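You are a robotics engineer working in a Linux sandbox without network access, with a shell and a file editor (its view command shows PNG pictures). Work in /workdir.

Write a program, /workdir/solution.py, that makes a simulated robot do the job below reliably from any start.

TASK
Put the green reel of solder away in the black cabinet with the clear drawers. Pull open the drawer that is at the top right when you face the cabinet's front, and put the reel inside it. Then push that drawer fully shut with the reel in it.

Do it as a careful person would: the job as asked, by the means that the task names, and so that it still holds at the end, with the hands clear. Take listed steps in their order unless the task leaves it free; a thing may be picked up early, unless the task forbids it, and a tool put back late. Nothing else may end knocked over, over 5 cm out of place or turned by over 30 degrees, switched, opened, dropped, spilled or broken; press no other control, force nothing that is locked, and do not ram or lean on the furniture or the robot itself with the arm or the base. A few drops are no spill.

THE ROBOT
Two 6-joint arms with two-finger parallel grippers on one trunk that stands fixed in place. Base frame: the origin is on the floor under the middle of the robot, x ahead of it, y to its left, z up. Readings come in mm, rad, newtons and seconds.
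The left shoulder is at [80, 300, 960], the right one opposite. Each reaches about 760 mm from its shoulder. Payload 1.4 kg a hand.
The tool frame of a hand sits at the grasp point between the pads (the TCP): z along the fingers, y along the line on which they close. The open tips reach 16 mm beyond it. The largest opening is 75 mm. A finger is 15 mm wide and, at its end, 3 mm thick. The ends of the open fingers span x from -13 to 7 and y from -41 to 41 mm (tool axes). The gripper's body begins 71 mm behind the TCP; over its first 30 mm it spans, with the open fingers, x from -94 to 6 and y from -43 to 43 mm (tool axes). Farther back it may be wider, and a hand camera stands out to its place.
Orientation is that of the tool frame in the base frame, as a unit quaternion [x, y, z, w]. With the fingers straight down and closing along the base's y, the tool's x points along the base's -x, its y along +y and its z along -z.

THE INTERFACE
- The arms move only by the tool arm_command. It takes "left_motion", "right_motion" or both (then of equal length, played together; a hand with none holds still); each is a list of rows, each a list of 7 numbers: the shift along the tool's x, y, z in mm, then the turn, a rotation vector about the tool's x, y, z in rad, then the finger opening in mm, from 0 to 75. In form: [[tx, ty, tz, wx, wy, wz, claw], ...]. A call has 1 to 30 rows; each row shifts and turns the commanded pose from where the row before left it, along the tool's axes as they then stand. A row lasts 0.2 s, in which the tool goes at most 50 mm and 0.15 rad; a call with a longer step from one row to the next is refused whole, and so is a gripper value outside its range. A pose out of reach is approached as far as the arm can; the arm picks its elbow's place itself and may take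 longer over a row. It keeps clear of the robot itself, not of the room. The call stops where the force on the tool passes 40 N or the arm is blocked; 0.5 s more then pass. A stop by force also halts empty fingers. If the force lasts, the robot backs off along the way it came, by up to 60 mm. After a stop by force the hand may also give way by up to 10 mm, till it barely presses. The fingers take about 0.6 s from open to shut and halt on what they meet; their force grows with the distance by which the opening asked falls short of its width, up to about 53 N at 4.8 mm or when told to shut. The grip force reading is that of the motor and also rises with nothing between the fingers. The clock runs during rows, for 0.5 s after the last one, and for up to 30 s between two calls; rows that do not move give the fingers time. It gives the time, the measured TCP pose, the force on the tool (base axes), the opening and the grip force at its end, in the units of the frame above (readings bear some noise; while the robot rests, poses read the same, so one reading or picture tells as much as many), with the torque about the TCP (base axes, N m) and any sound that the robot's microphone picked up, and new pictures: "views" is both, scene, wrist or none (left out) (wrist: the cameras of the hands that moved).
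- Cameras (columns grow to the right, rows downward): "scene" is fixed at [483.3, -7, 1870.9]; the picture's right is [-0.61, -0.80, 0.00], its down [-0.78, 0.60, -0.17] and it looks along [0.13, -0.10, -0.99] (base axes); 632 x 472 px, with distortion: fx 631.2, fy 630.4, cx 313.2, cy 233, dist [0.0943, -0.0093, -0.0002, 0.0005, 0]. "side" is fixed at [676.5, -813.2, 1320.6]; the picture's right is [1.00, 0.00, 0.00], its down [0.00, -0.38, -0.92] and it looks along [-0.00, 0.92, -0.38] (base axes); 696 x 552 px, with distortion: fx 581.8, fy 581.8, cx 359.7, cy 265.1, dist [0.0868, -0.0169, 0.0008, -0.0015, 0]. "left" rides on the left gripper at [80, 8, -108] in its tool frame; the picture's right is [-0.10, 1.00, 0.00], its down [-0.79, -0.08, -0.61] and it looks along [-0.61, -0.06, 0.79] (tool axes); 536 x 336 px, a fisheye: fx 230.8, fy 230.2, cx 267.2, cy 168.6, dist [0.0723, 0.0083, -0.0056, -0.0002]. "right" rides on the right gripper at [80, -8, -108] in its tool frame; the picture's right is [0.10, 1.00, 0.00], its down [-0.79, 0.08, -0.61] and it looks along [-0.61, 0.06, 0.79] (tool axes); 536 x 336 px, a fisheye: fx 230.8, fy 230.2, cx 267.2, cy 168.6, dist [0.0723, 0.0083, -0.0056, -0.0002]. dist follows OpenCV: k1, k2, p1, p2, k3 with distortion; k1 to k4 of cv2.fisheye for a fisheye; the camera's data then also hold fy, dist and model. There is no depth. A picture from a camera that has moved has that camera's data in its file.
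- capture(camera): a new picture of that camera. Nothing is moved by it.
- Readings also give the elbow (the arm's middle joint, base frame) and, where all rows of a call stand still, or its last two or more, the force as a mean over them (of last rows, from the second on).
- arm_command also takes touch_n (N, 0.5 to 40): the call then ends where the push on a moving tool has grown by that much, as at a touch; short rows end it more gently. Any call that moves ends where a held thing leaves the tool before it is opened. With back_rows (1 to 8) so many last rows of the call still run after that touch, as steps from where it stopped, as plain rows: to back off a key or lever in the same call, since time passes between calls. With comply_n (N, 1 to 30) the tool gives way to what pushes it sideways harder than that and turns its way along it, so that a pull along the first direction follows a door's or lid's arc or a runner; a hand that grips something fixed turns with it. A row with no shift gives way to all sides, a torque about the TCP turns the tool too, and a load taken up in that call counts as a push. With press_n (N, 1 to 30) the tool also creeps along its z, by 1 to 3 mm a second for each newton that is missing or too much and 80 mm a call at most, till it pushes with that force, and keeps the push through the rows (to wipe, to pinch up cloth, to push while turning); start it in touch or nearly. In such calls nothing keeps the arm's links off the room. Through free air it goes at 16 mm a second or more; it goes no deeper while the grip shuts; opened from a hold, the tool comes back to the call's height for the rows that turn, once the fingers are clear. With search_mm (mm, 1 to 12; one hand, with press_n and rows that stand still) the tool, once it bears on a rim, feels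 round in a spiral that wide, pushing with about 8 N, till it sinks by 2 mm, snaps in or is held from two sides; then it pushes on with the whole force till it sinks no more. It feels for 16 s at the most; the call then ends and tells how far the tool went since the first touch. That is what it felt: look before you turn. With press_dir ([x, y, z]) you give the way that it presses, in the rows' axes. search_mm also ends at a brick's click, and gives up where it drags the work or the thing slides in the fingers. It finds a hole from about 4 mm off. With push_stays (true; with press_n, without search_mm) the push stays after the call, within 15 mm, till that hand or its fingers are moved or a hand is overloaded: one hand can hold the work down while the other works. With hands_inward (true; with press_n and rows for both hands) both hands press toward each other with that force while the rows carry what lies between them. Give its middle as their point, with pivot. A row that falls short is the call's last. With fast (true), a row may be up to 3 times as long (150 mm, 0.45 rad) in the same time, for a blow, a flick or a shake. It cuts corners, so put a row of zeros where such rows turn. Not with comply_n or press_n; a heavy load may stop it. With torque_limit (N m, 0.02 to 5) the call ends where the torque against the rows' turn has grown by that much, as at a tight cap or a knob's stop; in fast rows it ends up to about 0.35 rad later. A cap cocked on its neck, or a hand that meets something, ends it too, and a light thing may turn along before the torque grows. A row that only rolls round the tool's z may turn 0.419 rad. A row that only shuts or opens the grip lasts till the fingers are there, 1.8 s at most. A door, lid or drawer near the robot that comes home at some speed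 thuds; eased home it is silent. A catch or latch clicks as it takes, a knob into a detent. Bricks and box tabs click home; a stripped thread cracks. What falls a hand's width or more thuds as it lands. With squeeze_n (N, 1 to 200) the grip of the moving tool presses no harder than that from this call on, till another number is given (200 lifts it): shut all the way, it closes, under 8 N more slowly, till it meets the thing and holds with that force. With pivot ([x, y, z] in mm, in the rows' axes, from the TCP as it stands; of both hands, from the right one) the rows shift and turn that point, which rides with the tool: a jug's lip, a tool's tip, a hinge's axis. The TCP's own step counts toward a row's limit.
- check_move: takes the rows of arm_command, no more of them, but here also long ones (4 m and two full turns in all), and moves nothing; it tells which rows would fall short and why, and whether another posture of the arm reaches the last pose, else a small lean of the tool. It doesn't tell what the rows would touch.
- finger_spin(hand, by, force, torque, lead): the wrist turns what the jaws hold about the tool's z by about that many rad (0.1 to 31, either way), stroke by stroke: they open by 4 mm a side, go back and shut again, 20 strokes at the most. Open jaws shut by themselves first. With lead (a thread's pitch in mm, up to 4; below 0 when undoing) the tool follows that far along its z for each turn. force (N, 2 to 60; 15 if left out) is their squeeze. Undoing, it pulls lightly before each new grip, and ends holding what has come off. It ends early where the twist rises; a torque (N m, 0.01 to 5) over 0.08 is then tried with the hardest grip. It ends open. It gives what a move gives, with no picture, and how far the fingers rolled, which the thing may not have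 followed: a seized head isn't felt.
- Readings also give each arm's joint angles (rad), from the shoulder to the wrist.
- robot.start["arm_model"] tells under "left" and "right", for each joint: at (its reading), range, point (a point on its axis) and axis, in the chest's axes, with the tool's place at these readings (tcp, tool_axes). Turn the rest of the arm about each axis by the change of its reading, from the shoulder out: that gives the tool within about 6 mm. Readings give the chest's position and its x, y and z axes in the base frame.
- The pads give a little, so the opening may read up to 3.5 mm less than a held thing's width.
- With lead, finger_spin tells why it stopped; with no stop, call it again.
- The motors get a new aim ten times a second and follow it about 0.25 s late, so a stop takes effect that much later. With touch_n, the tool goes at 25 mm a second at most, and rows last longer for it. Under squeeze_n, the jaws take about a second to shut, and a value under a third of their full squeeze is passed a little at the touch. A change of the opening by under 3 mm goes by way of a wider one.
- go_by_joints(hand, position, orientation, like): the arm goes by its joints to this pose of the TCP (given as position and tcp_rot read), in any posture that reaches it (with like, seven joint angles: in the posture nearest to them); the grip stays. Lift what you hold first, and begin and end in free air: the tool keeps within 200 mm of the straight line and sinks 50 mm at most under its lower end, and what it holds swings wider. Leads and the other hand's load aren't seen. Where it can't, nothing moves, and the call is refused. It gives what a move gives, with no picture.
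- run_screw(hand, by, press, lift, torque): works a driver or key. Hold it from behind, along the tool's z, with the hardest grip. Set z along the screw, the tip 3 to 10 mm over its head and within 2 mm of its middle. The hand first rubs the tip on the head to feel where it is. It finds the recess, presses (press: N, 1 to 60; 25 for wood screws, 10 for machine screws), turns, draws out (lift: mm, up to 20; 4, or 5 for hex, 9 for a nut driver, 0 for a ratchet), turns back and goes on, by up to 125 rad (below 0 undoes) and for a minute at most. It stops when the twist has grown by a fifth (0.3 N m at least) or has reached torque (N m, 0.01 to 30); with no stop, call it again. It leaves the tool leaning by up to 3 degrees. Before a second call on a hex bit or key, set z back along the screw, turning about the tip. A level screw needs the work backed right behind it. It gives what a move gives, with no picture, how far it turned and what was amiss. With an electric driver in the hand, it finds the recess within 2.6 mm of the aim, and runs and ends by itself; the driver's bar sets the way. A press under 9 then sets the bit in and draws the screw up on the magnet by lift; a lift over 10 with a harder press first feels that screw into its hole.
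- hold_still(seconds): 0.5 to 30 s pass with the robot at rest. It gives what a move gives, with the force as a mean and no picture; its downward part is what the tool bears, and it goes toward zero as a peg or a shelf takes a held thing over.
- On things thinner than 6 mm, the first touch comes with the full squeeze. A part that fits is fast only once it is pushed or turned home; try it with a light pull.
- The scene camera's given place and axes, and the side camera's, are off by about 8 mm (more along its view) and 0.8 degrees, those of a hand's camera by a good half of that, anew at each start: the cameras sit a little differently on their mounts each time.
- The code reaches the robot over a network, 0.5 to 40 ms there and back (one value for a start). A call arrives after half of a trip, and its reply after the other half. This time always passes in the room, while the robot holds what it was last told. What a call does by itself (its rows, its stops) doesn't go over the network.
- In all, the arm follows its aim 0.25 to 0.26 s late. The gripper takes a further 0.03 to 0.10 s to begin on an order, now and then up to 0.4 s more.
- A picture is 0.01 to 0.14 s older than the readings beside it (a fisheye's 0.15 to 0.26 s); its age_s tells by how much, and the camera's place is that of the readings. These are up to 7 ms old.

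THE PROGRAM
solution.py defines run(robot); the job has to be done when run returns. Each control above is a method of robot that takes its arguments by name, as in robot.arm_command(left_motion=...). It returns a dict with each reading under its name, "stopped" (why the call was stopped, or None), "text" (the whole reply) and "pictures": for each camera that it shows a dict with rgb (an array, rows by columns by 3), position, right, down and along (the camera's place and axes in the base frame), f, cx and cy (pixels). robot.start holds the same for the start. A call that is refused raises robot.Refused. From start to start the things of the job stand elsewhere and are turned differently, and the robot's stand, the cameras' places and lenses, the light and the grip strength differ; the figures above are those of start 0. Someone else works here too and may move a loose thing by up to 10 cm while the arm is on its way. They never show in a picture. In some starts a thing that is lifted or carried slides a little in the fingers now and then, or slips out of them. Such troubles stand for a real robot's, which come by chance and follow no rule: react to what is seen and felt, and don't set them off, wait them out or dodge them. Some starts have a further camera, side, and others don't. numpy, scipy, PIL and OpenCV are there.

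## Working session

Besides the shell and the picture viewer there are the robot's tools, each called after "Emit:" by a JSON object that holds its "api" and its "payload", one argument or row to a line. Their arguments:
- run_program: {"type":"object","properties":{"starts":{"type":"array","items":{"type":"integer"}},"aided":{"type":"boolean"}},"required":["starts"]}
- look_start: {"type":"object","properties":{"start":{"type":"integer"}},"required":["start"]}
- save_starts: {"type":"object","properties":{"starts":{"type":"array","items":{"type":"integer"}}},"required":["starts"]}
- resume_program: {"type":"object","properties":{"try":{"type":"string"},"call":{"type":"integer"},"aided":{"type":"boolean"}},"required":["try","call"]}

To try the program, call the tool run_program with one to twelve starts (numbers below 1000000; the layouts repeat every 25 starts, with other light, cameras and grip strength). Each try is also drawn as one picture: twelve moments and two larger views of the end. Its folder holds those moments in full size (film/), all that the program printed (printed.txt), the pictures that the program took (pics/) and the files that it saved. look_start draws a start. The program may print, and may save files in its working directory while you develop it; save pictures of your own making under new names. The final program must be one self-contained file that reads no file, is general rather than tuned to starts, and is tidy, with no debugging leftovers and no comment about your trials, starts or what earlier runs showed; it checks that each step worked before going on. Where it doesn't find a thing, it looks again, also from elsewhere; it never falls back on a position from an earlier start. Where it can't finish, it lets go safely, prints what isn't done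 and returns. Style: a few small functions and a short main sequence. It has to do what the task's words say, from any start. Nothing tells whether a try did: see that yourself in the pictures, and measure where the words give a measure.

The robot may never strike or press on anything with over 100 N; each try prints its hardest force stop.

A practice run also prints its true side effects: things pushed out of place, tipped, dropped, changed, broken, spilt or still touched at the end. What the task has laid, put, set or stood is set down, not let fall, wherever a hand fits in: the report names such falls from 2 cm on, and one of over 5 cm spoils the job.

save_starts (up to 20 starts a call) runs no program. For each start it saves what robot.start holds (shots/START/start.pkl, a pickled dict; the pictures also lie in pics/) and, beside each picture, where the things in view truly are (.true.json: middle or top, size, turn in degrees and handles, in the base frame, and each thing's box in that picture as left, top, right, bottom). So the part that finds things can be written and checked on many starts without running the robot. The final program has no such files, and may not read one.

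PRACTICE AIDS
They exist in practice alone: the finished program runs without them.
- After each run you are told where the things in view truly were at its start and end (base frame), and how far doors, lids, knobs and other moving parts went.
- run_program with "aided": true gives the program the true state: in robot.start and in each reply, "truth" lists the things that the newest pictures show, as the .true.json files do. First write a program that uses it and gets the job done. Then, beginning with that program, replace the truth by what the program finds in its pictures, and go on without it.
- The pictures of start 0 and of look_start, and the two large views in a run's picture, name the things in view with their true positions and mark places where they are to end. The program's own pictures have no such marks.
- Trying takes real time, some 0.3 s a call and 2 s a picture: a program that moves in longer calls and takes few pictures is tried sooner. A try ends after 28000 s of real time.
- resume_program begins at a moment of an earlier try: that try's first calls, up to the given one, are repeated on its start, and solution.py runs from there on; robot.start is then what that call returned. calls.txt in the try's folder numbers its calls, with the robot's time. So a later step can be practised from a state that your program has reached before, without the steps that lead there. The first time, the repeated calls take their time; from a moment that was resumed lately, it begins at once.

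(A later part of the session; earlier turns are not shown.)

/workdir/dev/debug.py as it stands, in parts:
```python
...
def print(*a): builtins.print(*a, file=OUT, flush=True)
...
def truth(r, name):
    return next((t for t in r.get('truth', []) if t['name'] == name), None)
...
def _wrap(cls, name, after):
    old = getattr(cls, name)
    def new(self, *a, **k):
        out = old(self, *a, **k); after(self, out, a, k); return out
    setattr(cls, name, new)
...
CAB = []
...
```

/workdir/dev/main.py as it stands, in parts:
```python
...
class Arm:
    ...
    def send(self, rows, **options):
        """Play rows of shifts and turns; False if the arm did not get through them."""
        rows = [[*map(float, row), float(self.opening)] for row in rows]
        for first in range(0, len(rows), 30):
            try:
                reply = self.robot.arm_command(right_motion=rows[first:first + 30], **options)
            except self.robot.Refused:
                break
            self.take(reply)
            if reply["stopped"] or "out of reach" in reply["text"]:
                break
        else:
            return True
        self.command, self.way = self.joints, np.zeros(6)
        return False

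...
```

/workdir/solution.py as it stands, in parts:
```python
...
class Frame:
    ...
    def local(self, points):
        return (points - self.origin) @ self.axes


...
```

View /workdir/runs/052_start1007/film.png

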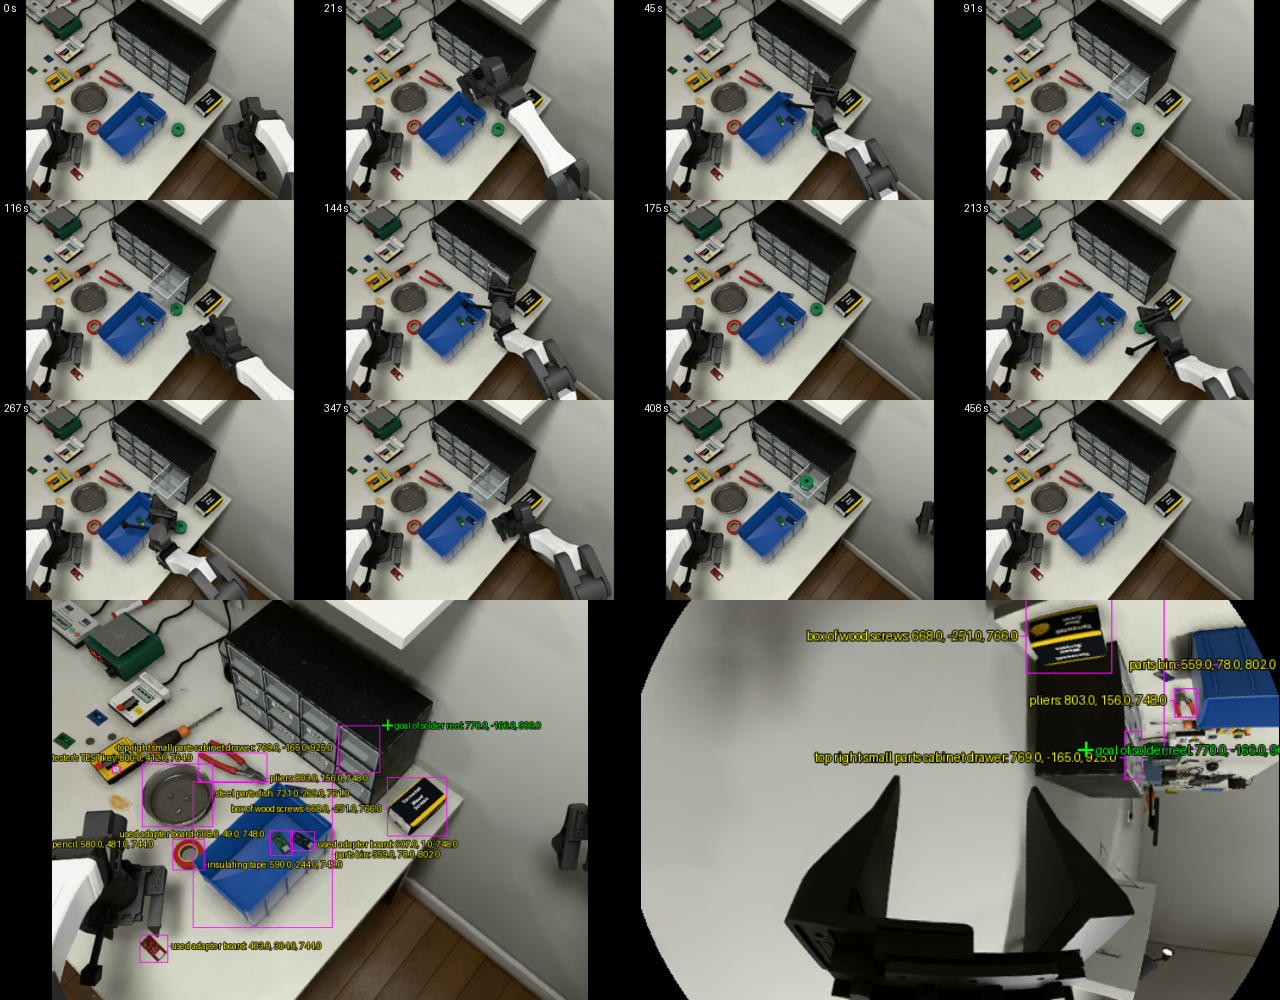

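Emit:
{"api": "run_program", "payload": {
  "starts": [2002,2004,2011,2012,2020,2022,2024,2016]
}}

```text
start 2002: the program ran to its end; ended at 205 s after 72 calls; force stops 2, the hardest at 40 N; side effects: none; picture: runs/053_start2002/film.png
truly, at the start (base frame, mm): top right small parts cabinet drawer middle [860.0, -73.0, 925.0], slid to 0.0 (shut 0.0, open 125.0); solder reel middle [681.0, -220.0, 754.0], turned -36.0 degrees; top right small parts cabinet drawer inside top [862.0, -73.0, 906.0], turned -90.0 degrees; tester's TEST key middle [474.0, 357.0, 764.0], slid to -0.0 (shut 0.0, open 2.0); cell tester's contact clip middle [465.0, 383.0, 770.0], turned to -0.0 degrees (shut 0.0, open 100.0); cell tester middle [495.0, 380.0, 754.0], turned -96.0 degrees; pencil middle [270.0, 250.0, 744.0], turned -90.0 degrees; steel parts dish middle [520.0, 200.0, 761.0], turned -90.0 degrees; rechargeable cell middle [488.0, 475.0, 742.0], turned -66.0 degrees; rechargeable cell middle [529.0, 448.0, 742.0], turned -116.0 degrees; insulating tape middle [445.0, 90.0, 749.0], turned -90.0 degrees; small circuit board middle [450.0, 520.0, 744.0], turned -83.0 degrees; cross screwdriver middle [660.0, 330.0, 755.0], turned -6.0 degrees; cell charger's contact clip middle [600.0, 475.0, 770.0], turned to -0.0 degrees (shut 0.0, open 100.0); small circuit board middle [542.0, 518.0, 744.0], turned -89.0 degrees; pliers middle [658.0, 178.0, 748.0], turned -81.0 degrees
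truly, at the end (base frame, mm): top right small parts cabinet drawer middle [860.0, -73.0, 925.0], slid to -0.0 (shut 0.0, open 125.0); solder reel middle [846.0, -67.0, 920.0], turned -26.0 degrees; tester's TEST key middle [474.0, 357.0, 764.0], slid to -0.0 (shut 0.0, open 2.0); cell tester's contact clip middle [465.0, 383.0, 770.0], turned to -0.0 degrees (shut 0.0, open 100.0); cell tester middle [495.0, 380.0, 754.0], turned -96.0 degrees; pencil middle [270.0, 250.0, 744.0], turned -90.0 degrees; steel parts dish middle [520.0, 200.0, 761.0], turned -90.0 degrees; rechargeable cell middle [488.0, 475.0, 742.0], turned -66.0 degrees; rechargeable cell middle [529.0, 448.0, 742.0], turned -116.0 degrees; insulating tape middle [445.0, 90.0, 749.0], turned -90.0 degrees; small circuit board middle [450.0, 520.0, 744.0], turned -83.0 degrees; cross screwdriver middle [660.0, 330.0, 755.0], turned -6.0 degrees; cell charger's contact clip middle [600.0, 475.0, 770.0], turned to -0.0 degrees (shut 0.0, open 100.0); small circuit board middle [542.0, 518.0, 744.0], turned -89.0 degrees; pliers middle [658.0, 178.0, 748.0], turned -81.0 degrees; cell charger middle [641.0, 475.0, 757.0], turned -90.0 degrees
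truly, parts that move: top right small parts cabinet drawer slides from 0 (shut) to 125 (open) mm: 0 at the start, 0 to 124.8 on the way, -0 at the end; tester's TEST key slides from 0 (shut) to 2 (open) mm: -0 at the start, -0 to -0 on the way, -0 at the end; cell tester's contact clip turns from 0 (shut) to 100 (open) degrees: -0 at the start, -0 to -0 on the way, -0 at the end; cell charger's contact clip turns from 0 (shut) to 100 (open) degrees: -0 at the start, -0 to -0 on the way, -0 at the end; top third small parts cabinet drawer slides from 0 (shut) to 125 (open) mm: 0 at the start, 0 to 0 on the way, 0 at the end; middle right small parts cabinet drawer slides from 0 (shut) to 125 (open) mm: 0 at the start, 0 to 0 on the way, 0 at the end; middle third small parts cabinet drawer slides from 0 (shut) to 125 (open) mm: 0 at the start, 0 to 0 on the way, 0 at the end; bottom right small parts cabinet drawer slides from 0 (shut) to 125 (open) mm: 0 at the start, 0 to 0 on the way, 0 at the end
Done: the reel is in the top right drawer, and the drawer is shut.

start 2004: the program ran to its end; ended at 214 s after 73 calls; force stops 0; side effects: none; picture: runs/053_start2004/film.png
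truly, at the start (base frame, mm): top right small parts cabinet drawer middle [769.0, -165.0, 925.0], slid to 0.0 (shut 0.0, open 125.0); solder reel middle [533.0, -115.0, 754.0], turned -33.0 degrees; top right small parts cabinet drawer inside top [770.0, -166.0, 906.0], turned -135.0 degrees; used adapter board middle [403.0, 304.0, 744.0], turned -135.0 degrees; insulating tape middle [590.0, 244.0, 749.0], turned -135.0 degrees; pencil middle [580.0, 481.0, 744.0], turned -135.0 degrees; parts bin middle [559.0, 78.0, 802.0], turned -135.0 degrees; box of wood screws middle [668.0, -251.0, 766.0], turned -51.0 degrees; steel parts dish middle [721.0, 269.0, 761.0], turned -135.0 degrees; used adapter board middle [608.0, 49.0, 748.0], turned -149.0 degrees; used adapter board middle [607.0, 1.0, 748.0], turned -127.0 degrees; middle right small parts cabinet drawer middle [769.0, -165.0, 848.0], slid to 0.0 (shut 0.0, open 125.0); bottom right small parts cabinet drawer middle [769.0, -165.0, 770.0], slid to 0.0 (shut 0.0, open 125.0); tester's TEST key middle [800.0, 412.0, 764.0], slid to -0.0 (shut 0.0, open 2.0); pliers middle [803.0, 156.0, 748.0], turned -126.0 degrees
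truly, at the end (base frame, mm): top right small parts cabinet drawer middle [769.0, -165.0, 925.0], slid to -0.0 (shut 0.0, open 125.0); solder reel middle [767.0, -161.0, 920.0], turned -12.0 degrees; top right small parts cabinet drawer inside top [770.0, -166.0, 906.0], turned -135.0 degrees; used adapter board middle [403.0, 304.0, 744.0], turned -135.0 degrees; insulating tape middle [590.0, 244.0, 749.0], turned -135.0 degrees; pencil middle [580.0, 481.0, 744.0], turned -135.0 degrees; parts bin middle [559.0, 78.0, 802.0], turned -135.0 degrees; steel parts dish middle [721.0, 269.0, 761.0], turned -135.0 degrees; used adapter board middle [608.0, 49.0, 748.0], turned -149.0 degrees; used adapter board middle [607.0, 1.0, 748.0], turned -127.0 degrees; box of wood screws middle [668.0, -251.0, 766.0], turned -51.0 degrees; tester's TEST key middle [800.0, 412.0, 764.0], slid to -0.0 (shut 0.0, open 2.0); pliers middle [803.0, 156.0, 748.0], turned -126.0 degrees
truly, parts that move: top right small parts cabinet drawer slides from 0 (shut) to 125 (open) mm: 0 at the start, 0 to 124.8 on the way, -0 at the end; middle right small parts cabinet drawer slides from 0 (shut) to 125 (open) mm: 0 at the start, 0 to 0 on the way, 0 at the end; bottom right small parts cabinet drawer slides from 0 (shut) to 125 (open) mm: 0 at the start, 0 to 0 on the way, 0 at the end; tester's TEST key slides from 0 (shut) to 2 (open) mm: -0 at the start, -0 to -0 on the way, -0 at the end; top third small parts cabinet drawer slides from 0 (shut) to 125 (open) mm: 0 at the start, 0 to 0 on the way, 0 at the end; middle third small parts cabinet drawer slides from 0 (shut) to 125 (open) mm: 0 at the start, 0 to 0 on the way, 0 at the end; top second small parts cabinet drawer slides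 from 0 (shut) to 125 (open) mm: 0 at the start, 0 to 0 on the way, 0 at the end; bottom third small parts cabinet drawer slides from 0 (shut) to 125 (open) mm: 0 at the start, 0 to 0 on the way, 0 at the end
Done: the reel is in the top right drawer, and the drawer is shut.

start 2011: the program ran to its end; ended at 208 s after 71 calls; force stops 1, the hardest at 40 N; side effects: none; picture: runs/053_start2011/film.png
truly, at the start (base frame, mm): top right small parts cabinet drawer middle [860.0, -173.0, 925.0], slid to 0.0 (shut 0.0, open 125.0); solder reel middle [660.0, -277.0, 754.0], turned -45.0 degrees; cell tester's contact clip middle [465.0, 283.0, 770.0], turned to -0.0 degrees (shut 0.0, open 100.0); tester's TEST key middle [474.0, 257.0, 764.0], slid to -0.0 (shut 0.0, open 2.0); cell tester middle [495.0, 280.0, 754.0], turned -96.0 degrees; rechargeable cell middle [488.0, 375.0, 742.0], turned -66.0 degrees; small circuit board middle [450.0, 420.0, 744.0], turned -83.0 degrees; rechargeable cell middle [529.0, 348.0, 742.0], turned -116.0 degrees; small circuit board middle [542.0, 418.0, 744.0], turned -89.0 degrees; parts bin middle [540.0, -150.0, 802.0], turned -90.0 degrees; pencil middle [270.0, 150.0, 744.0], turned -90.0 degrees; cell charger's contact clip middle [600.0, 375.0, 770.0], turned to -0.0 degrees (shut 0.0, open 100.0); steel parts dish middle [520.0, 100.0, 761.0], turned -90.0 degrees; used adapter board middle [270.0, -100.0, 744.0], turned -90.0 degrees; cell charger middle [641.0, 375.0, 757.0], turned -90.0 degrees; used adapter board middle [595.0, -135.0, 748.0], turned -104.0 degrees
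truly, at the end (base frame, mm): top right small parts cabinet drawer middle [860.0, -173.0, 925.0], slid to -0.0 (shut 0.0, open 125.0); solder reel middle [838.0, -172.0, 920.0], turned -94.0 degrees; top right small parts cabinet drawer inside top [862.0, -173.0, 906.0], turned -90.0 degrees; cell tester's contact clip middle [465.0, 283.0, 770.0], turned to -0.0 degrees (shut 0.0, open 100.0); tester's TEST key middle [474.0, 257.0, 764.0], slid to -0.0 (shut 0.0, open 2.0); cell tester middle [495.0, 280.0, 754.0], turned -96.0 degrees; rechargeable cell middle [488.0, 375.0, 742.0], turned -66.0 degrees; small circuit board middle [450.0, 420.0, 744.0], turned -83.0 degrees; rechargeable cell middle [529.0, 348.0, 742.0], turned -116.0 degrees; small circuit board middle [542.0, 418.0, 744.0], turned -89.0 degrees; pencil middle [270.0, 150.0, 744.0], turned -90.0 degrees; cell charger's contact clip middle [600.0, 375.0, 770.0], turned to -0.0 degrees (shut 0.0, open 100.0); steel parts dish middle [520.0, 100.0, 761.0], turned -90.0 degrees; cell charger middle [641.0, 375.0, 757.0], turned -90.0 degrees; cross screwdriver middle [660.0, 230.0, 755.0], turned -6.0 degrees; reflow plate's knob middle [645.0, 482.0, 765.0], turned to 0.0 degrees (shut 0.0, open 120.0)
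truly, parts that move: top right small parts cabinet drawer slides from 0 (shut) to 125 (open) mm: 0 at the start, 0 to 124.8 on the way, -0 at the end; cell tester's contact clip turns from 0 (shut) to 100 (open) degrees: -0 at the start, -0 to -0 on the way, -0 at the end; tester's TEST key slides from 0 (shut) to 2 (open) mm: -0 at the start, -0 to -0 on the way, -0 at the end; cell charger's contact clip turns from 0 (shut) to 100 (open) degrees: -0 at the start, -0 to -0 on the way, -0 at the end; reflow plate's knob turns from 0 (shut) to 120 (open) degrees: 0 at the start, 0 to 0 on the way, 0 at the end; top third small parts cabinet drawer slides from 0 (shut) to 125 (open) mm: 0 at the start, 0 to 0 on the way, 0 at the end; middle right small parts cabinet drawer slides from 0 (shut) to 125 (open) mm: 0 at the start, 0 to 0 on the way, 0 at the end; middle third small parts cabinet drawer slides from 0 (shut) to 125 (open) mm: 0 at the start, 0 to 0 on the way, 0 at the end
Done: the reel is in the top right drawer, and the drawer is shut.

start 2012: the program ran to its end; ended at 216 s after 76 calls; force stops 0; side effects: none; picture: runs/053_start2012/film.png
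truly, at the start (base frame, mm): top right small parts cabinet drawer middle [769.0, -165.0, 925.0], slid to 0.0 (shut 0.0, open 125.0); solder reel middle [554.0, -118.0, 754.0], turned 164.0 degrees; top right small parts cabinet drawer inside top [770.0, -166.0, 906.0], turned -135.0 degrees; used adapter board middle [403.0, 304.0, 744.0], turned -135.0 degrees; insulating tape middle [590.0, 244.0, 749.0], turned -135.0 degrees; pencil middle [580.0, 481.0, 744.0], turned -135.0 degrees; parts bin middle [559.0, 78.0, 802.0], turned -135.0 degrees; box of wood screws middle [668.0, -251.0, 766.0], turned -51.0 degrees; steel parts dish middle [721.0, 269.0, 761.0], turned -135.0 degrees; used adapter board middle [608.0, 49.0, 748.0], turned -149.0 degrees; used adapter board middle [607.0, 1.0, 748.0], turned -127.0 degrees; middle right small parts cabinet drawer middle [769.0, -165.0, 848.0], slid to 0.0 (shut 0.0, open 125.0); small circuit board middle [748.0, -144.0, 755.0], turned -128.0 degrees; bottom right small parts cabinet drawer middle [769.0, -165.0, 770.0], slid to 0.0 (shut 0.0, open 125.0); tester's TEST key middle [800.0, 412.0, 764.0], slid to -0.0 (shut 0.0, open 2.0); pliers middle [803.0, 156.0, 748.0], turned -126.0 degrees
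truly, at the end (base frame, mm): top right small parts cabinet drawer middle [769.0, -165.0, 925.0], slid to -0.0 (shut 0.0, open 125.0); solder reel middle [767.0, -153.0, 920.0], turned 155.0 degrees; top right small parts cabinet drawer inside top [770.0, -166.0, 906.0], turned -135.0 degrees; used adapter board middle [403.0, 304.0, 744.0], turned -135.0 degrees; insulating tape middle [590.0, 244.0, 749.0], turned -135.0 degrees; pencil middle [580.0, 481.0, 744.0], turned -135.0 degrees; parts bin middle [559.0, 78.0, 802.0], turned -135.0 degrees; steel parts dish middle [721.0, 269.0, 761.0], turned -135.0 degrees; used adapter board middle [608.0, 49.0, 748.0], turned -149.0 degrees; used adapter board middle [607.0, 1.0, 748.0], turned -127.0 degrees; box of wood screws middle [668.0, -251.0, 766.0], turned -51.0 degrees; tester's TEST key middle [800.0, 412.0, 764.0], slid to -0.0 (shut 0.0, open 2.0); pliers middle [803.0, 156.0, 748.0], turned -126.0 degrees
truly, parts that move: top right small parts cabinet drawer slides from 0 (shut) to 125 (open) mm: 0 at the start, 0 to 124.8 on the way, -0 at the end; middle right small parts cabinet drawer slides from 0 (shut) to 125 (open) mm: 0 at the start, 0 to 0 on the way, 0 at the end; bottom right small parts cabinet drawer slides from 0 (shut) to 125 (open) mm: 0 at the start, 0 to 0 on the way, 0 at the end; tester's TEST key slides from 0 (shut) to 2 (open) mm: -0 at the start, -0 to -0 on the way, -0 at the end; top third small parts cabinet drawer slides from 0 (shut) to 125 (open) mm: 0 at the start, 0 to 0 on the way, 0 at the end; middle third small parts cabinet drawer slides from 0 (shut) to 125 (open) mm: 0 at the start, 0 to 0 on the way, 0 at the end; top second small parts cabinet drawer slides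 from 0 (shut) to 125 (open) mm: 0 at the start, 0 to 0 on the way, 0 at the end; bottom third small parts cabinet drawer slides from 0 (shut) to 125 (open) mm: 0 at the start, 0 to 0 on the way, 0 at the end
Done: the reel is in the top right drawer, and the drawer is shut.

start 2020: the program ran to its end; ended at 263 s after 91 calls; force stops 0; side effects: none; picture: runs/053_start2020/film.png
truly, at the start (base frame, mm): top right small parts cabinet drawer middle [860.0, -73.0, 925.0], slid to 0.0 (shut 0.0, open 125.0); solder reel middle [654.0, -180.0, 754.0], turned -90.0 degrees; top right small parts cabinet drawer inside top [862.0, -73.0, 906.0], turned -90.0 degrees; tester's TEST key middle [474.0, 357.0, 764.0], slid to -0.0 (shut 0.0, open 2.0); cell tester's contact clip middle [465.0, 383.0, 770.0], turned to -0.0 degrees (shut 0.0, open 100.0); cell tester middle [495.0, 380.0, 754.0], turned -96.0 degrees; pencil middle [270.0, 250.0, 744.0], turned -90.0 degrees; steel parts dish middle [520.0, 200.0, 761.0], turned -90.0 degrees; rechargeable cell middle [488.0, 475.0, 742.0], turned -66.0 degrees; rechargeable cell middle [529.0, 448.0, 742.0], turned -116.0 degrees; insulating tape middle [445.0, 90.0, 749.0], turned -90.0 degrees; small circuit board middle [450.0, 520.0, 744.0], turned -83.0 degrees; cross screwdriver middle [660.0, 330.0, 755.0], turned -6.0 degrees; cell charger's contact clip middle [600.0, 475.0, 770.0], turned to -0.0 degrees (shut 0.0, open 100.0); small circuit board middle [542.0, 518.0, 744.0], turned -89.0 degrees; pliers middle [658.0, 178.0, 748.0], turned -81.0 degrees
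truly, at the end (base frame, mm): top right small parts cabinet drawer middle [860.0, -73.0, 925.0], slid to -0.0 (shut 0.0, open 125.0); solder reel middle [845.0, -77.0, 920.0], turned -136.0 degrees; tester's TEST key middle [474.0, 357.0, 764.0], slid to -0.0 (shut 0.0, open 2.0); cell tester's contact clip middle [465.0, 383.0, 770.0], turned to -0.0 degrees (shut 0.0, open 100.0); cell tester middle [495.0, 380.0, 754.0], turned -96.0 degrees; pencil middle [270.0, 250.0, 744.0], turned -90.0 degrees; steel parts dish middle [520.0, 200.0, 761.0], turned -90.0 degrees; rechargeable cell middle [488.0, 475.0, 742.0], turned -66.0 degrees; rechargeable cell middle [529.0, 448.0, 742.0], turned -116.0 degrees; insulating tape middle [445.0, 90.0, 749.0], turned -90.0 degrees; small circuit board middle [450.0, 520.0, 744.0], turned -83.0 degrees; cross screwdriver middle [660.0, 330.0, 755.0], turned -6.0 degrees; cell charger's contact clip middle [600.0, 475.0, 770.0], turned to -0.0 degrees (shut 0.0, open 100.0); small circuit board middle [542.0, 518.0, 744.0], turned -89.0 degrees; pliers middle [658.0, 178.0, 748.0], turned -81.0 degrees; cell charger middle [641.0, 475.0, 757.0], turned -90.0 degrees
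truly, parts that move: top right small parts cabinet drawer slides from 0 (shut) to 125 (open) mm: 0 at the start, 0 to 124.8 on the way, -0 at the end; tester's TEST key slides from 0 (shut) to 2 (open) mm: -0 at the start, -0 to -0 on the way, -0 at the end; cell tester's contact clip turns from 0 (shut) to 100 (open) degrees: -0 at the start, -0 to -0 on the way, -0 at the end; cell charger's contact clip turns from 0 (shut) to 100 (open) degrees: -0 at the start, -0 to -0 on the way, -0 at the end; top third small parts cabinet drawer slides from 0 (shut) to 125 (open) mm: 0 at the start, 0 to 0 on the way, 0 at the end; middle right small parts cabinet drawer slides from 0 (shut) to 125 (open) mm: 0 at the start, 0 to 0 on the way, 0 at the end; middle third small parts cabinet drawer slides from 0 (shut) to 125 (open) mm: 0 at the start, 0 to 0 on the way, 0 at the end; bottom right small parts cabinet drawer slides from 0 (shut) to 125 (open) mm: 0 at the start, 0 to 0 on the way, 0 at the end
Done: the reel is in the top right drawer, and the drawer is shut.

start 2022: the program ran to its end; ended at 218 s after 75 calls; force stops 0; side effects: done bin was pushed out of place; picture: runs/053_start2022/film.png
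truly, at the start (base frame, mm): top right small parts cabinet drawer middle [769.0, -165.0, 925.0], slid to 0.0 (shut 0.0, open 125.0); solder reel middle [554.0, -115.0, 754.0], turned 125.0 degrees; top right small parts cabinet drawer inside top [770.0, -166.0, 906.0], turned -135.0 degrees; used adapter board middle [403.0, 304.0, 744.0], turned -135.0 degrees; insulating tape middle [590.0, 244.0, 749.0], turned -135.0 degrees; pencil middle [580.0, 481.0, 744.0], turned -135.0 degrees; parts bin middle [559.0, 78.0, 802.0], turned -135.0 degrees; box of wood screws middle [668.0, -251.0, 766.0], turned -51.0 degrees; steel parts dish middle [721.0, 269.0, 761.0], turned -135.0 degrees; used adapter board middle [608.0, 49.0, 748.0], turned -149.0 degrees; used adapter board middle [607.0, 1.0, 748.0], turned -127.0 degrees; middle right small parts cabinet drawer middle [769.0, -165.0, 848.0], slid to 0.0 (shut 0.0, open 125.0); bottom right small parts cabinet drawer middle [769.0, -165.0, 770.0], slid to 0.0 (shut 0.0, open 125.0); tester's TEST key middle [800.0, 412.0, 764.0], slid to -0.0 (shut 0.0, open 2.0); pliers middle [803.0, 156.0, 748.0], turned -126.0 degrees
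truly, at the end (base frame, mm): top right small parts cabinet drawer middle [769.0, -165.0, 925.0], slid to -0.0 (shut 0.0, open 125.0); solder reel middle [772.0, -147.0, 920.0], turned 119.0 degrees; top right small parts cabinet drawer inside top [770.0, -166.0, 906.0], turned -135.0 degrees; used adapter board middle [403.0, 304.0, 744.0], turned -135.0 degrees; parts bin middle [507.0, 162.0, 802.0], turned -150.0 degrees; insulating tape middle [590.0, 244.0, 749.0], turned -135.0 degrees; used adapter board middle [548.0, 121.0, 748.0], turned -164.0 degrees; pencil middle [580.0, 481.0, 744.0], turned -135.0 degrees; used adapter board middle [534.0, 75.0, 748.0], turned -142.0 degrees; steel parts dish middle [721.0, 269.0, 761.0], turned -135.0 degrees; box of wood screws middle [668.0, -251.0, 766.0], turned -51.0 degrees; tester's TEST key middle [800.0, 412.0, 764.0], slid to -0.0 (shut 0.0, open 2.0); middle right small parts cabinet drawer middle [769.0, -165.0, 848.0], slid to 0.0 (shut 0.0, open 125.0); pliers middle [803.0, 156.0, 748.0], turned -126.0 degrees
truly, parts that move: top right small parts cabinet drawer slides from 0 (shut) to 125 (open) mm: 0 at the start, 0 to 124.8 on the way, -0 at the end; middle right small parts cabinet drawer slides from 0 (shut) to 125 (open) mm: 0 at the start, 0 to 0 on the way, 0 at the end; bottom right small parts cabinet drawer slides from 0 (shut) to 125 (open) mm: 0 at the start, 0 to 0 on the way, 0 at the end; tester's TEST key slides from 0 (shut) to 2 (open) mm: -0 at the start, -0 to -0 on the way, -0 at the end; top third small parts cabinet drawer slides from 0 (shut) to 125 (open) mm: 0 at the start, 0 to 0 on the way, 0 at the end; middle third small parts cabinet drawer slides from 0 (shut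) to 125 (open) mm: 0 at the start, 0 to 0 on the way, 0 at the end; top second small parts cabinet drawer slides from 0 (shut) to 125 (open) mm: 0 at the start, 0 to 0 on the way, 0 at the end; bottom third small parts cabinet drawer slides from 0 (shut) to 125 (open) mm: 0 at the start, 0 to 0 on the way, 0 at the end
Done: the reel is in the top right drawer, and the drawer is shut.

start 2024: the program ran to its end; ended at 211 s after 74 calls; force stops 1, the hardest at 40 N; side effects: none; picture: runs/053_start2024/film.png
truly, at the start (base frame, mm): top right small parts cabinet drawer middle [860.0, -73.0, 925.0], slid to 0.0 (shut 0.0, open 125.0); solder reel middle [687.0, -187.0, 754.0], turned 178.0 degrees; tester's TEST key middle [474.0, 357.0, 764.0], slid to -0.0 (shut 0.0, open 2.0); cell tester's contact clip middle [465.0, 383.0, 770.0], turned to -0.0 degrees (shut 0.0, open 100.0); cell tester middle [495.0, 380.0, 754.0], turned -96.0 degrees; pencil middle [270.0, 250.0, 744.0], turned -90.0 degrees; steel parts dish middle [520.0, 200.0, 761.0], turned -90.0 degrees; rechargeable cell middle [488.0, 475.0, 742.0], turned -66.0 degrees; rechargeable cell middle [529.0, 448.0, 742.0], turned -116.0 degrees; insulating tape middle [445.0, 90.0, 749.0], turned -90.0 degrees; small circuit board middle [450.0, 520.0, 744.0], turned -83.0 degrees; cross screwdriver middle [660.0, 330.0, 755.0], turned -6.0 degrees; cell charger's contact clip middle [600.0, 475.0, 770.0], turned to -0.0 degrees (shut 0.0, open 100.0); small circuit board middle [542.0, 518.0, 744.0], turned -89.0 degrees; pliers middle [658.0, 178.0, 748.0], turned -81.0 degrees; parts bin middle [540.0, -50.0, 802.0], turned -90.0 degrees
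truly, at the end (base frame, mm): top right small parts cabinet drawer middle [860.0, -73.0, 925.0], slid to -0.0 (shut 0.0, open 125.0); solder reel middle [834.0, -69.0, 920.0], turned 146.0 degrees; tester's TEST key middle [474.0, 357.0, 764.0], slid to -0.0 (shut 0.0, open 2.0); cell tester's contact clip middle [465.0, 383.0, 770.0], turned to -0.0 degrees (shut 0.0, open 100.0); cell tester middle [495.0, 380.0, 754.0], turned -96.0 degrees; pencil middle [270.0, 250.0, 744.0], turned -90.0 degrees; steel parts dish middle [520.0, 200.0, 761.0], turned -90.0 degrees; rechargeable cell middle [488.0, 475.0, 742.0], turned -66.0 degrees; rechargeable cell middle [529.0, 448.0, 742.0], turned -116.0 degrees; insulating tape middle [445.0, 90.0, 749.0], turned -90.0 degrees; small circuit board middle [450.0, 520.0, 744.0], turned -83.0 degrees; cross screwdriver middle [660.0, 330.0, 755.0], turned -6.0 degrees; cell charger's contact clip middle [600.0, 475.0, 770.0], turned to -0.0 degrees (shut 0.0, open 100.0); small circuit board middle [542.0, 518.0, 744.0], turned -89.0 degrees; pliers middle [658.0, 178.0, 748.0], turned -81.0 degrees; cell charger middle [641.0, 475.0, 757.0], turned -90.0 degrees
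truly, parts that move: top right small parts cabinet drawer slides from 0 (shut) to 125 (open) mm: 0 at the start, 0 to 124.8 on the way, -0 at the end; tester's TEST key slides from 0 (shut) to 2 (open) mm: -0 at the start, -0 to -0 on the way, -0 at the end; cell tester's contact clip turns from 0 (shut) to 100 (open) degrees: -0 at the start, -0 to -0 on the way, -0 at the end; cell charger's contact clip turns from 0 (shut) to 100 (open) degrees: -0 at the start, -0 to -0 on the way, -0 at the end; top third small parts cabinet drawer slides from 0 (shut) to 125 (open) mm: 0 at the start, 0 to 0 on the way, 0 at the end; middle right small parts cabinet drawer slides from 0 (shut) to 125 (open) mm: 0 at the start, 0 to 0 on the way, 0 at the end; middle third small parts cabinet drawer slides from 0 (shut) to 125 (open) mm: 0 at the start, 0 to 0 on the way, 0 at the end; bottom right small parts cabinet drawer slides from 0 (shut) to 125 (open) mm: 0 at the start, 0 to 0 on the way, 0 at the end
Done: the reel is in the top right drawer, and the drawer is shut.

start 2016: the program ran to its end; ended at 214 s after 75 calls; force stops 0; side effects: none; picture: runs/053_start2016/film.png
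truly, at the start (base frame, mm): top right small parts cabinet drawer middle [769.0, -165.0, 925.0], slid to 0.0 (shut 0.0, open 125.0); solder reel middle [525.0, -124.0, 754.0], turned 56.0 degrees; top right small parts cabinet drawer inside top [770.0, -166.0, 906.0], turned -135.0 degrees; used adapter board middle [403.0, 304.0, 744.0], turned -135.0 degrees; insulating tape middle [590.0, 244.0, 749.0], turned -135.0 degrees; pencil middle [580.0, 481.0, 744.0], turned -135.0 degrees; box of wood screws middle [668.0, -251.0, 766.0], turned -51.0 degrees; parts bin middle [559.0, 78.0, 802.0], turned -135.0 degrees; steel parts dish middle [721.0, 269.0, 761.0], turned -135.0 degrees; used adapter board middle [608.0, 49.0, 748.0], turned -149.0 degrees; used adapter board middle [607.0, 1.0, 748.0], turned -127.0 degrees; middle right small parts cabinet drawer middle [769.0, -165.0, 848.0], slid to 0.0 (shut 0.0, open 125.0); bottom right small parts cabinet drawer middle [769.0, -165.0, 770.0], slid to 0.0 (shut 0.0, open 125.0); tester's TEST key middle [800.0, 412.0, 764.0], slid to -0.0 (shut 0.0, open 2.0); pliers middle [803.0, 156.0, 748.0], turned -126.0 degrees
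truly, at the end (base frame, mm): top right small parts cabinet drawer middle [769.0, -165.0, 925.0], slid to -0.0 (shut 0.0, open 125.0); solder reel middle [772.0, -148.0, 920.0], turned 79.0 degrees; top right small parts cabinet drawer inside top [770.0, -166.0, 906.0], turned -135.0 degrees; used adapter board middle [403.0, 304.0, 744.0], turned -135.0 degrees; insulating tape middle [590.0, 244.0, 749.0], turned -135.0 degrees; pencil middle [580.0, 481.0, 744.0], turned -135.0 degrees; parts bin middle [559.0, 78.0, 802.0], turned -135.0 degrees; steel parts dish middle [721.0, 269.0, 761.0], turned -135.0 degrees; used adapter board middle [608.0, 49.0, 748.0], turned -149.0 degrees; used adapter board middle [607.0, 1.0, 748.0], turned -127.0 degrees; box of wood screws middle [668.0, -251.0, 766.0], turned -51.0 degrees; tester's TEST key middle [800.0, 412.0, 764.0], slid to -0.0 (shut 0.0, open 2.0); pliers middle [803.0, 156.0, 748.0], turned -126.0 degrees
truly, parts that move: top right small parts cabinet drawer slides from 0 (shut) to 125 (open) mm: 0 at the start, 0 to 124.8 on the way, -0 at the end; middle right small parts cabinet drawer slides from 0 (shut) to 125 (open) mm: 0 at the start, 0 to 0 on the way, 0 at the end; bottom right small parts cabinet drawer slides from 0 (shut) to 125 (open) mm: 0 at the start, 0 to 0 on the way, 0 at the end; tester's TEST key slides from 0 (shut) to 2 (open) mm: -0 at the start, -0 to -0 on the way, -0 at the end; top third small parts cabinet drawer slides from 0 (shut) to 125 (open) mm: 0 at the start, 0 to 0 on the way, 0 at the end; middle third small parts cabinet drawer slides from 0 (shut) to 125 (open) mm: 0 at the start, 0 to 0 on the way, 0 at the end; top second small parts cabinet drawer slides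 from 0 (shut) to 125 (open) mm: 0 at the start, 0 to 0 on the way, 0 at the end; bottom third small parts cabinet drawer slides from 0 (shut) to 125 (open) mm: 0 at the start, 0 to 0 on the way, 0 at the end
Done: the reel is in the top right drawer, and the drawer is shut.
```

View /workdir/runs/053_start2022/film.png

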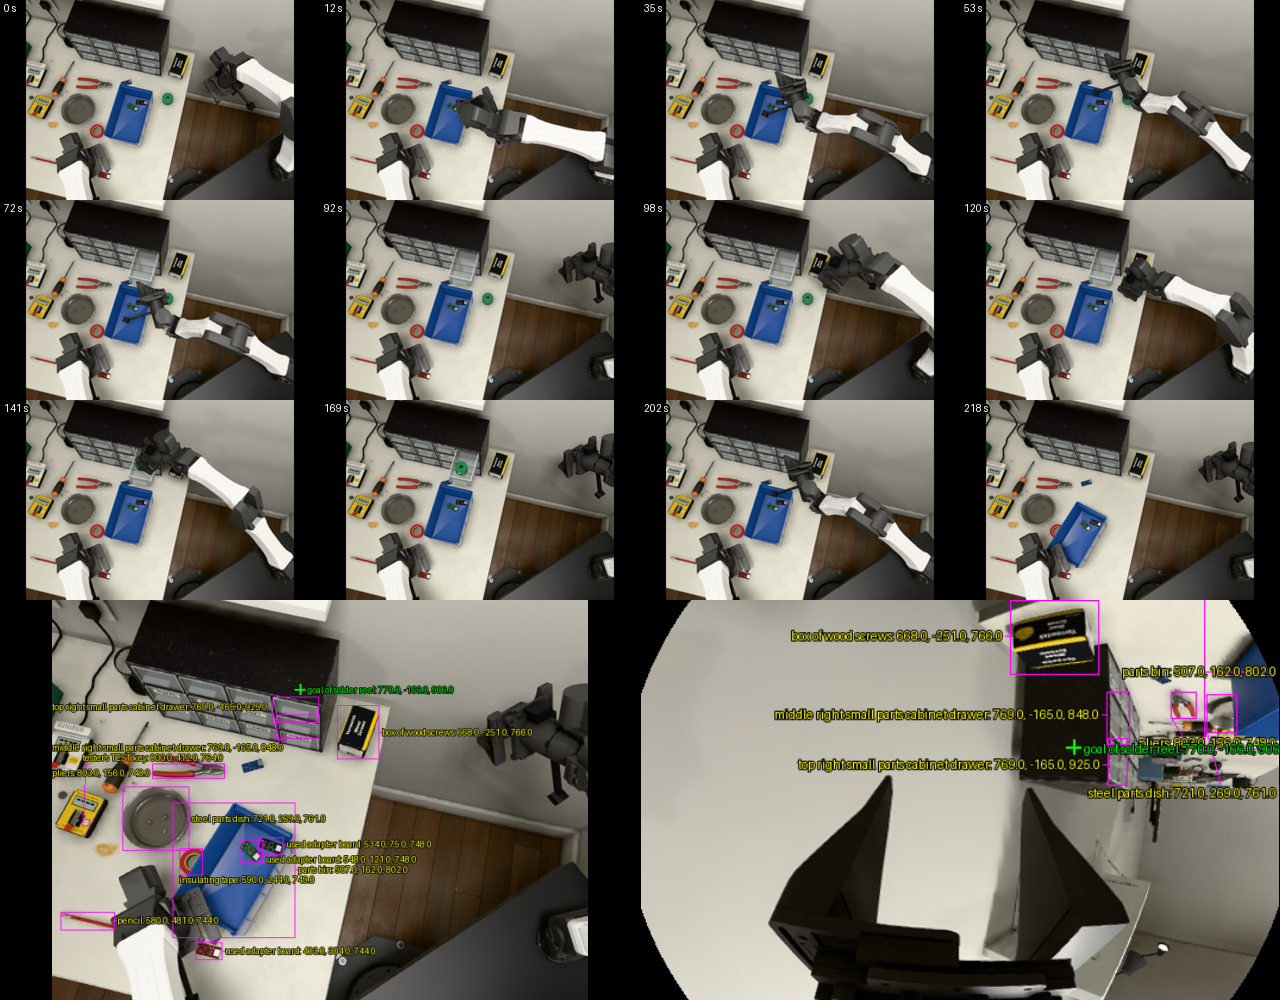

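```bash
cd /workdir; ls runs/053_start2022/pics runs/053_start2022/film; paste -sd' ' runs/053_start2022/calls.txt | sed 's/arm_command/a/g; s/capture/C/g'; cat dev/mk.sh
```

```text
runs/053_start2022/film:
00_0s.png
01_12s.png
02_35s.png
03_53s.png
04_72s.png
05_92s.png
06_98s.png
07_120s.png
08_141s.png
09_169s.png
10_202s.png
11_218s.png

runs/053_start2022/pics:
000_left.json
000_left.png
000_right.json
000_right.png
000_scene.json
000_scene.png
000_side.json
000_side.png
003_scene.json
003_scene.png
006_right.json
006_right.png
009_right.json
009_right.png
015_right.json
015_right.png
045_scene.json
045_scene.png
049_right.json
049_right.png
052_right.json
052_right.png
054_right.json
054_right.png
057_right.json
057_right.png
062_scene.json
062_scene.png
082_scene.json
082_scene.png
101_scene.json
101_scene.png
1 5.6 s a 2 5.6 s C 3 12.1 s a 4 12.1 s C 5 21.2 s a 6 21.3 s C 7 29.0 s a 8 30.5 s a 9 34.5 s a 10 34.5 s C 11 39.9 s a 12 43.1 s a 13 45.5 s a 14 47.8 s a 15 50.2 s a 16 52.6 s a 17 53.4 s a 18 55.3 s a 19 59.5 s a 20 61.9 s a 21 64.3 s a 22 66.6 s a 23 69.0 s a 24 71.4 s a 25 72.1 s a 26 74.9 s a 27 77.6 s a 28 80.8 s a 29 85.0 s a 30 91.5 s a 31 91.6 s C 32 98.3 s a 33 103.0 s a 34 103.0 s C 35 106.8 s a 36 106.9 s C 37 110.4 s a 38 110.4 s C 39 113.7 s a 40 113.7 s C 41 115.9 s a 42 120.3 s a 43 125.0 s a 44 125.0 s C 45 130.1 s a 46 133.9 s a 47 136.2 s a 48 138.6 s a 49 141.0 s a 50 143.3 s a 51 145.7 s a 52 148.1 s a 53 150.7 s a 54 153.1 s a 55 155.7 s a 56 156.5 s a 57 158.0 s a 58 162.1 s a 59 169.4 s a 60 169.4 s C 61 176.0 s a 62 180.2 s a 63 183.0 s a 64 187.6 s a 65 189.9 s a 66 192.3 s a 67 194.7 s a 68 197.0 s a 69 197.8 s a 70 199.5 s a 71 202.3 s a 72 207.7 s a 73 211.9 s a 74 218.4 s a 75 218.4 s C
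# mk.sh [run call]: build the development solution, optionally replaying the log of a run up to a call
cd /workdir; cat dev/main.py dev/job.py dev/debug.py > solution.py
[ -n "$1" ] && python3 - "$@" >> solution.py <<'P'
import sys,pickle,zlib,base64
A=pickle.load(open(f'/workdir/runs/{sys.argv[1]}/log.pkl','rb')); L=A[:int(sys.argv[2])+1]; L[-1]=A[int(sys.argv[-1])]
L[0]=dict(L[0],pictures={'right':L[0]['pictures']['right']})
print('import zlib, base64\nREPLAY += pickle.loads(zlib.decompress(base64.b64decode(%r)))' % base64.b64encode(zlib.compress(pickle.dumps(L))))
P
python3 -c "import ast;ast.parse(open('solution.py').read())"; ls -la solution.py
```

```bash
cd /workdir; sh dev/mk.sh; cat >> solution.py <<'E'

def _bin(h, ok, a, k):
    b = truth(h.robot.last, 'parts bin')
    print('    bin', b and b['centre'], 'q', np.degrees(h.robot.last['right_joint angles']), 'elbow', h.robot.last['right_elbow'], 'local', CAB and CAB[0].local(h.p))
_wrap(Arm, 'send', _bin)
E
```

```text
-rw-r--r-- 1 agent agent 40172 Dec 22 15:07 solution.py
```

Emit:
{"api": "run_program", "payload": {
  "starts": [2022],
  "aided": true
}}

```text
start 2022: the program ran to its end; ended at 254 s after 87 calls; force stops 0; side effects: none; picture: runs/054_start2022/film.png
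truly, at the start (base frame, mm): top right small parts cabinet drawer middle [769.0, -165.0, 925.0], slid to 0.0 (shut 0.0, open 125.0); solder reel middle [554.0, -115.0, 754.0], turned 125.0 degrees; top right small parts cabinet drawer inside top [770.0, -166.0, 906.0], turned -135.0 degrees; used adapter board middle [403.0, 304.0, 744.0], turned -135.0 degrees; insulating tape middle [590.0, 244.0, 749.0], turned -135.0 degrees; pencil middle [580.0, 481.0, 744.0], turned -135.0 degrees; parts bin middle [559.0, 78.0, 802.0], turned -135.0 degrees; box of wood screws middle [668.0, -251.0, 766.0], turned -51.0 degrees; steel parts dish middle [721.0, 269.0, 761.0], turned -135.0 degrees; used adapter board middle [608.0, 49.0, 748.0], turned -149.0 degrees; used adapter board middle [607.0, 1.0, 748.0], turned -127.0 degrees; middle right small parts cabinet drawer middle [769.0, -165.0, 848.0], slid to 0.0 (shut 0.0, open 125.0); bottom right small parts cabinet drawer middle [769.0, -165.0, 770.0], slid to 0.0 (shut 0.0, open 125.0); tester's TEST key middle [800.0, 412.0, 764.0], slid to -0.0 (shut 0.0, open 2.0); pliers middle [803.0, 156.0, 748.0], turned -126.0 degrees
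truly, at the end (base frame, mm): top right small parts cabinet drawer middle [769.0, -165.0, 925.0], slid to -0.0 (shut 0.0, open 125.0); solder reel middle [769.0, -156.0, 920.0], turned 129.0 degrees; top right small parts cabinet drawer inside top [770.0, -166.0, 906.0], turned -135.0 degrees; used adapter board middle [403.0, 304.0, 744.0], turned -135.0 degrees; insulating tape middle [590.0, 244.0, 749.0], turned -135.0 degrees; parts bin middle [555.0, 82.0, 802.0], turned -136.0 degrees; pencil middle [580.0, 481.0, 744.0], turned -135.0 degrees; used adapter board middle [604.0, 52.0, 748.0], turned -150.0 degrees; steel parts dish middle [721.0, 269.0, 761.0], turned -135.0 degrees; box of wood screws middle [668.0, -251.0, 766.0], turned -51.0 degrees; used adapter board middle [602.0, 4.0, 748.0], turned -128.0 degrees; tester's TEST key middle [800.0, 412.0, 764.0], slid to -0.0 (shut 0.0, open 2.0); middle right small parts cabinet drawer middle [769.0, -165.0, 848.0], slid to 0.0 (shut 0.0, open 125.0); pliers middle [803.0, 156.0, 748.0], turned -126.0 degrees
truly, parts that move: top right small parts cabinet drawer slides from 0 (shut) to 125 (open) mm: 0 at the start, 0 to 124.8 on the way, -0 at the end; middle right small parts cabinet drawer slides from 0 (shut) to 125 (open) mm: 0 at the start, 0 to 0 on the way, 0 at the end; bottom right small parts cabinet drawer slides from 0 (shut) to 125 (open) mm: 0 at the start, 0 to 0 on the way, 0 at the end; tester's TEST key slides from 0 (shut) to 2 (open) mm: -0 at the start, -0 to -0 on the way, -0 at the end; top third small parts cabinet drawer slides from 0 (shut) to 125 (open) mm: 0 at the start, 0 to 0 on the way, 0 at the end; middle third small parts cabinet drawer slides from 0 (shut) to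 125 (open) mm: 0 at the start, 0 to 0 on the way, 0 at the end; top second small parts cabinet drawer slides from 0 (shut) to 125 (open) mm: 0 at the start, 0 to 0 on the way, 0 at the end; bottom third small parts cabinet drawer slides from 0 (shut) to 125 (open) mm: 0 at the start, 0 to 0 on the way, 0 at the end
```

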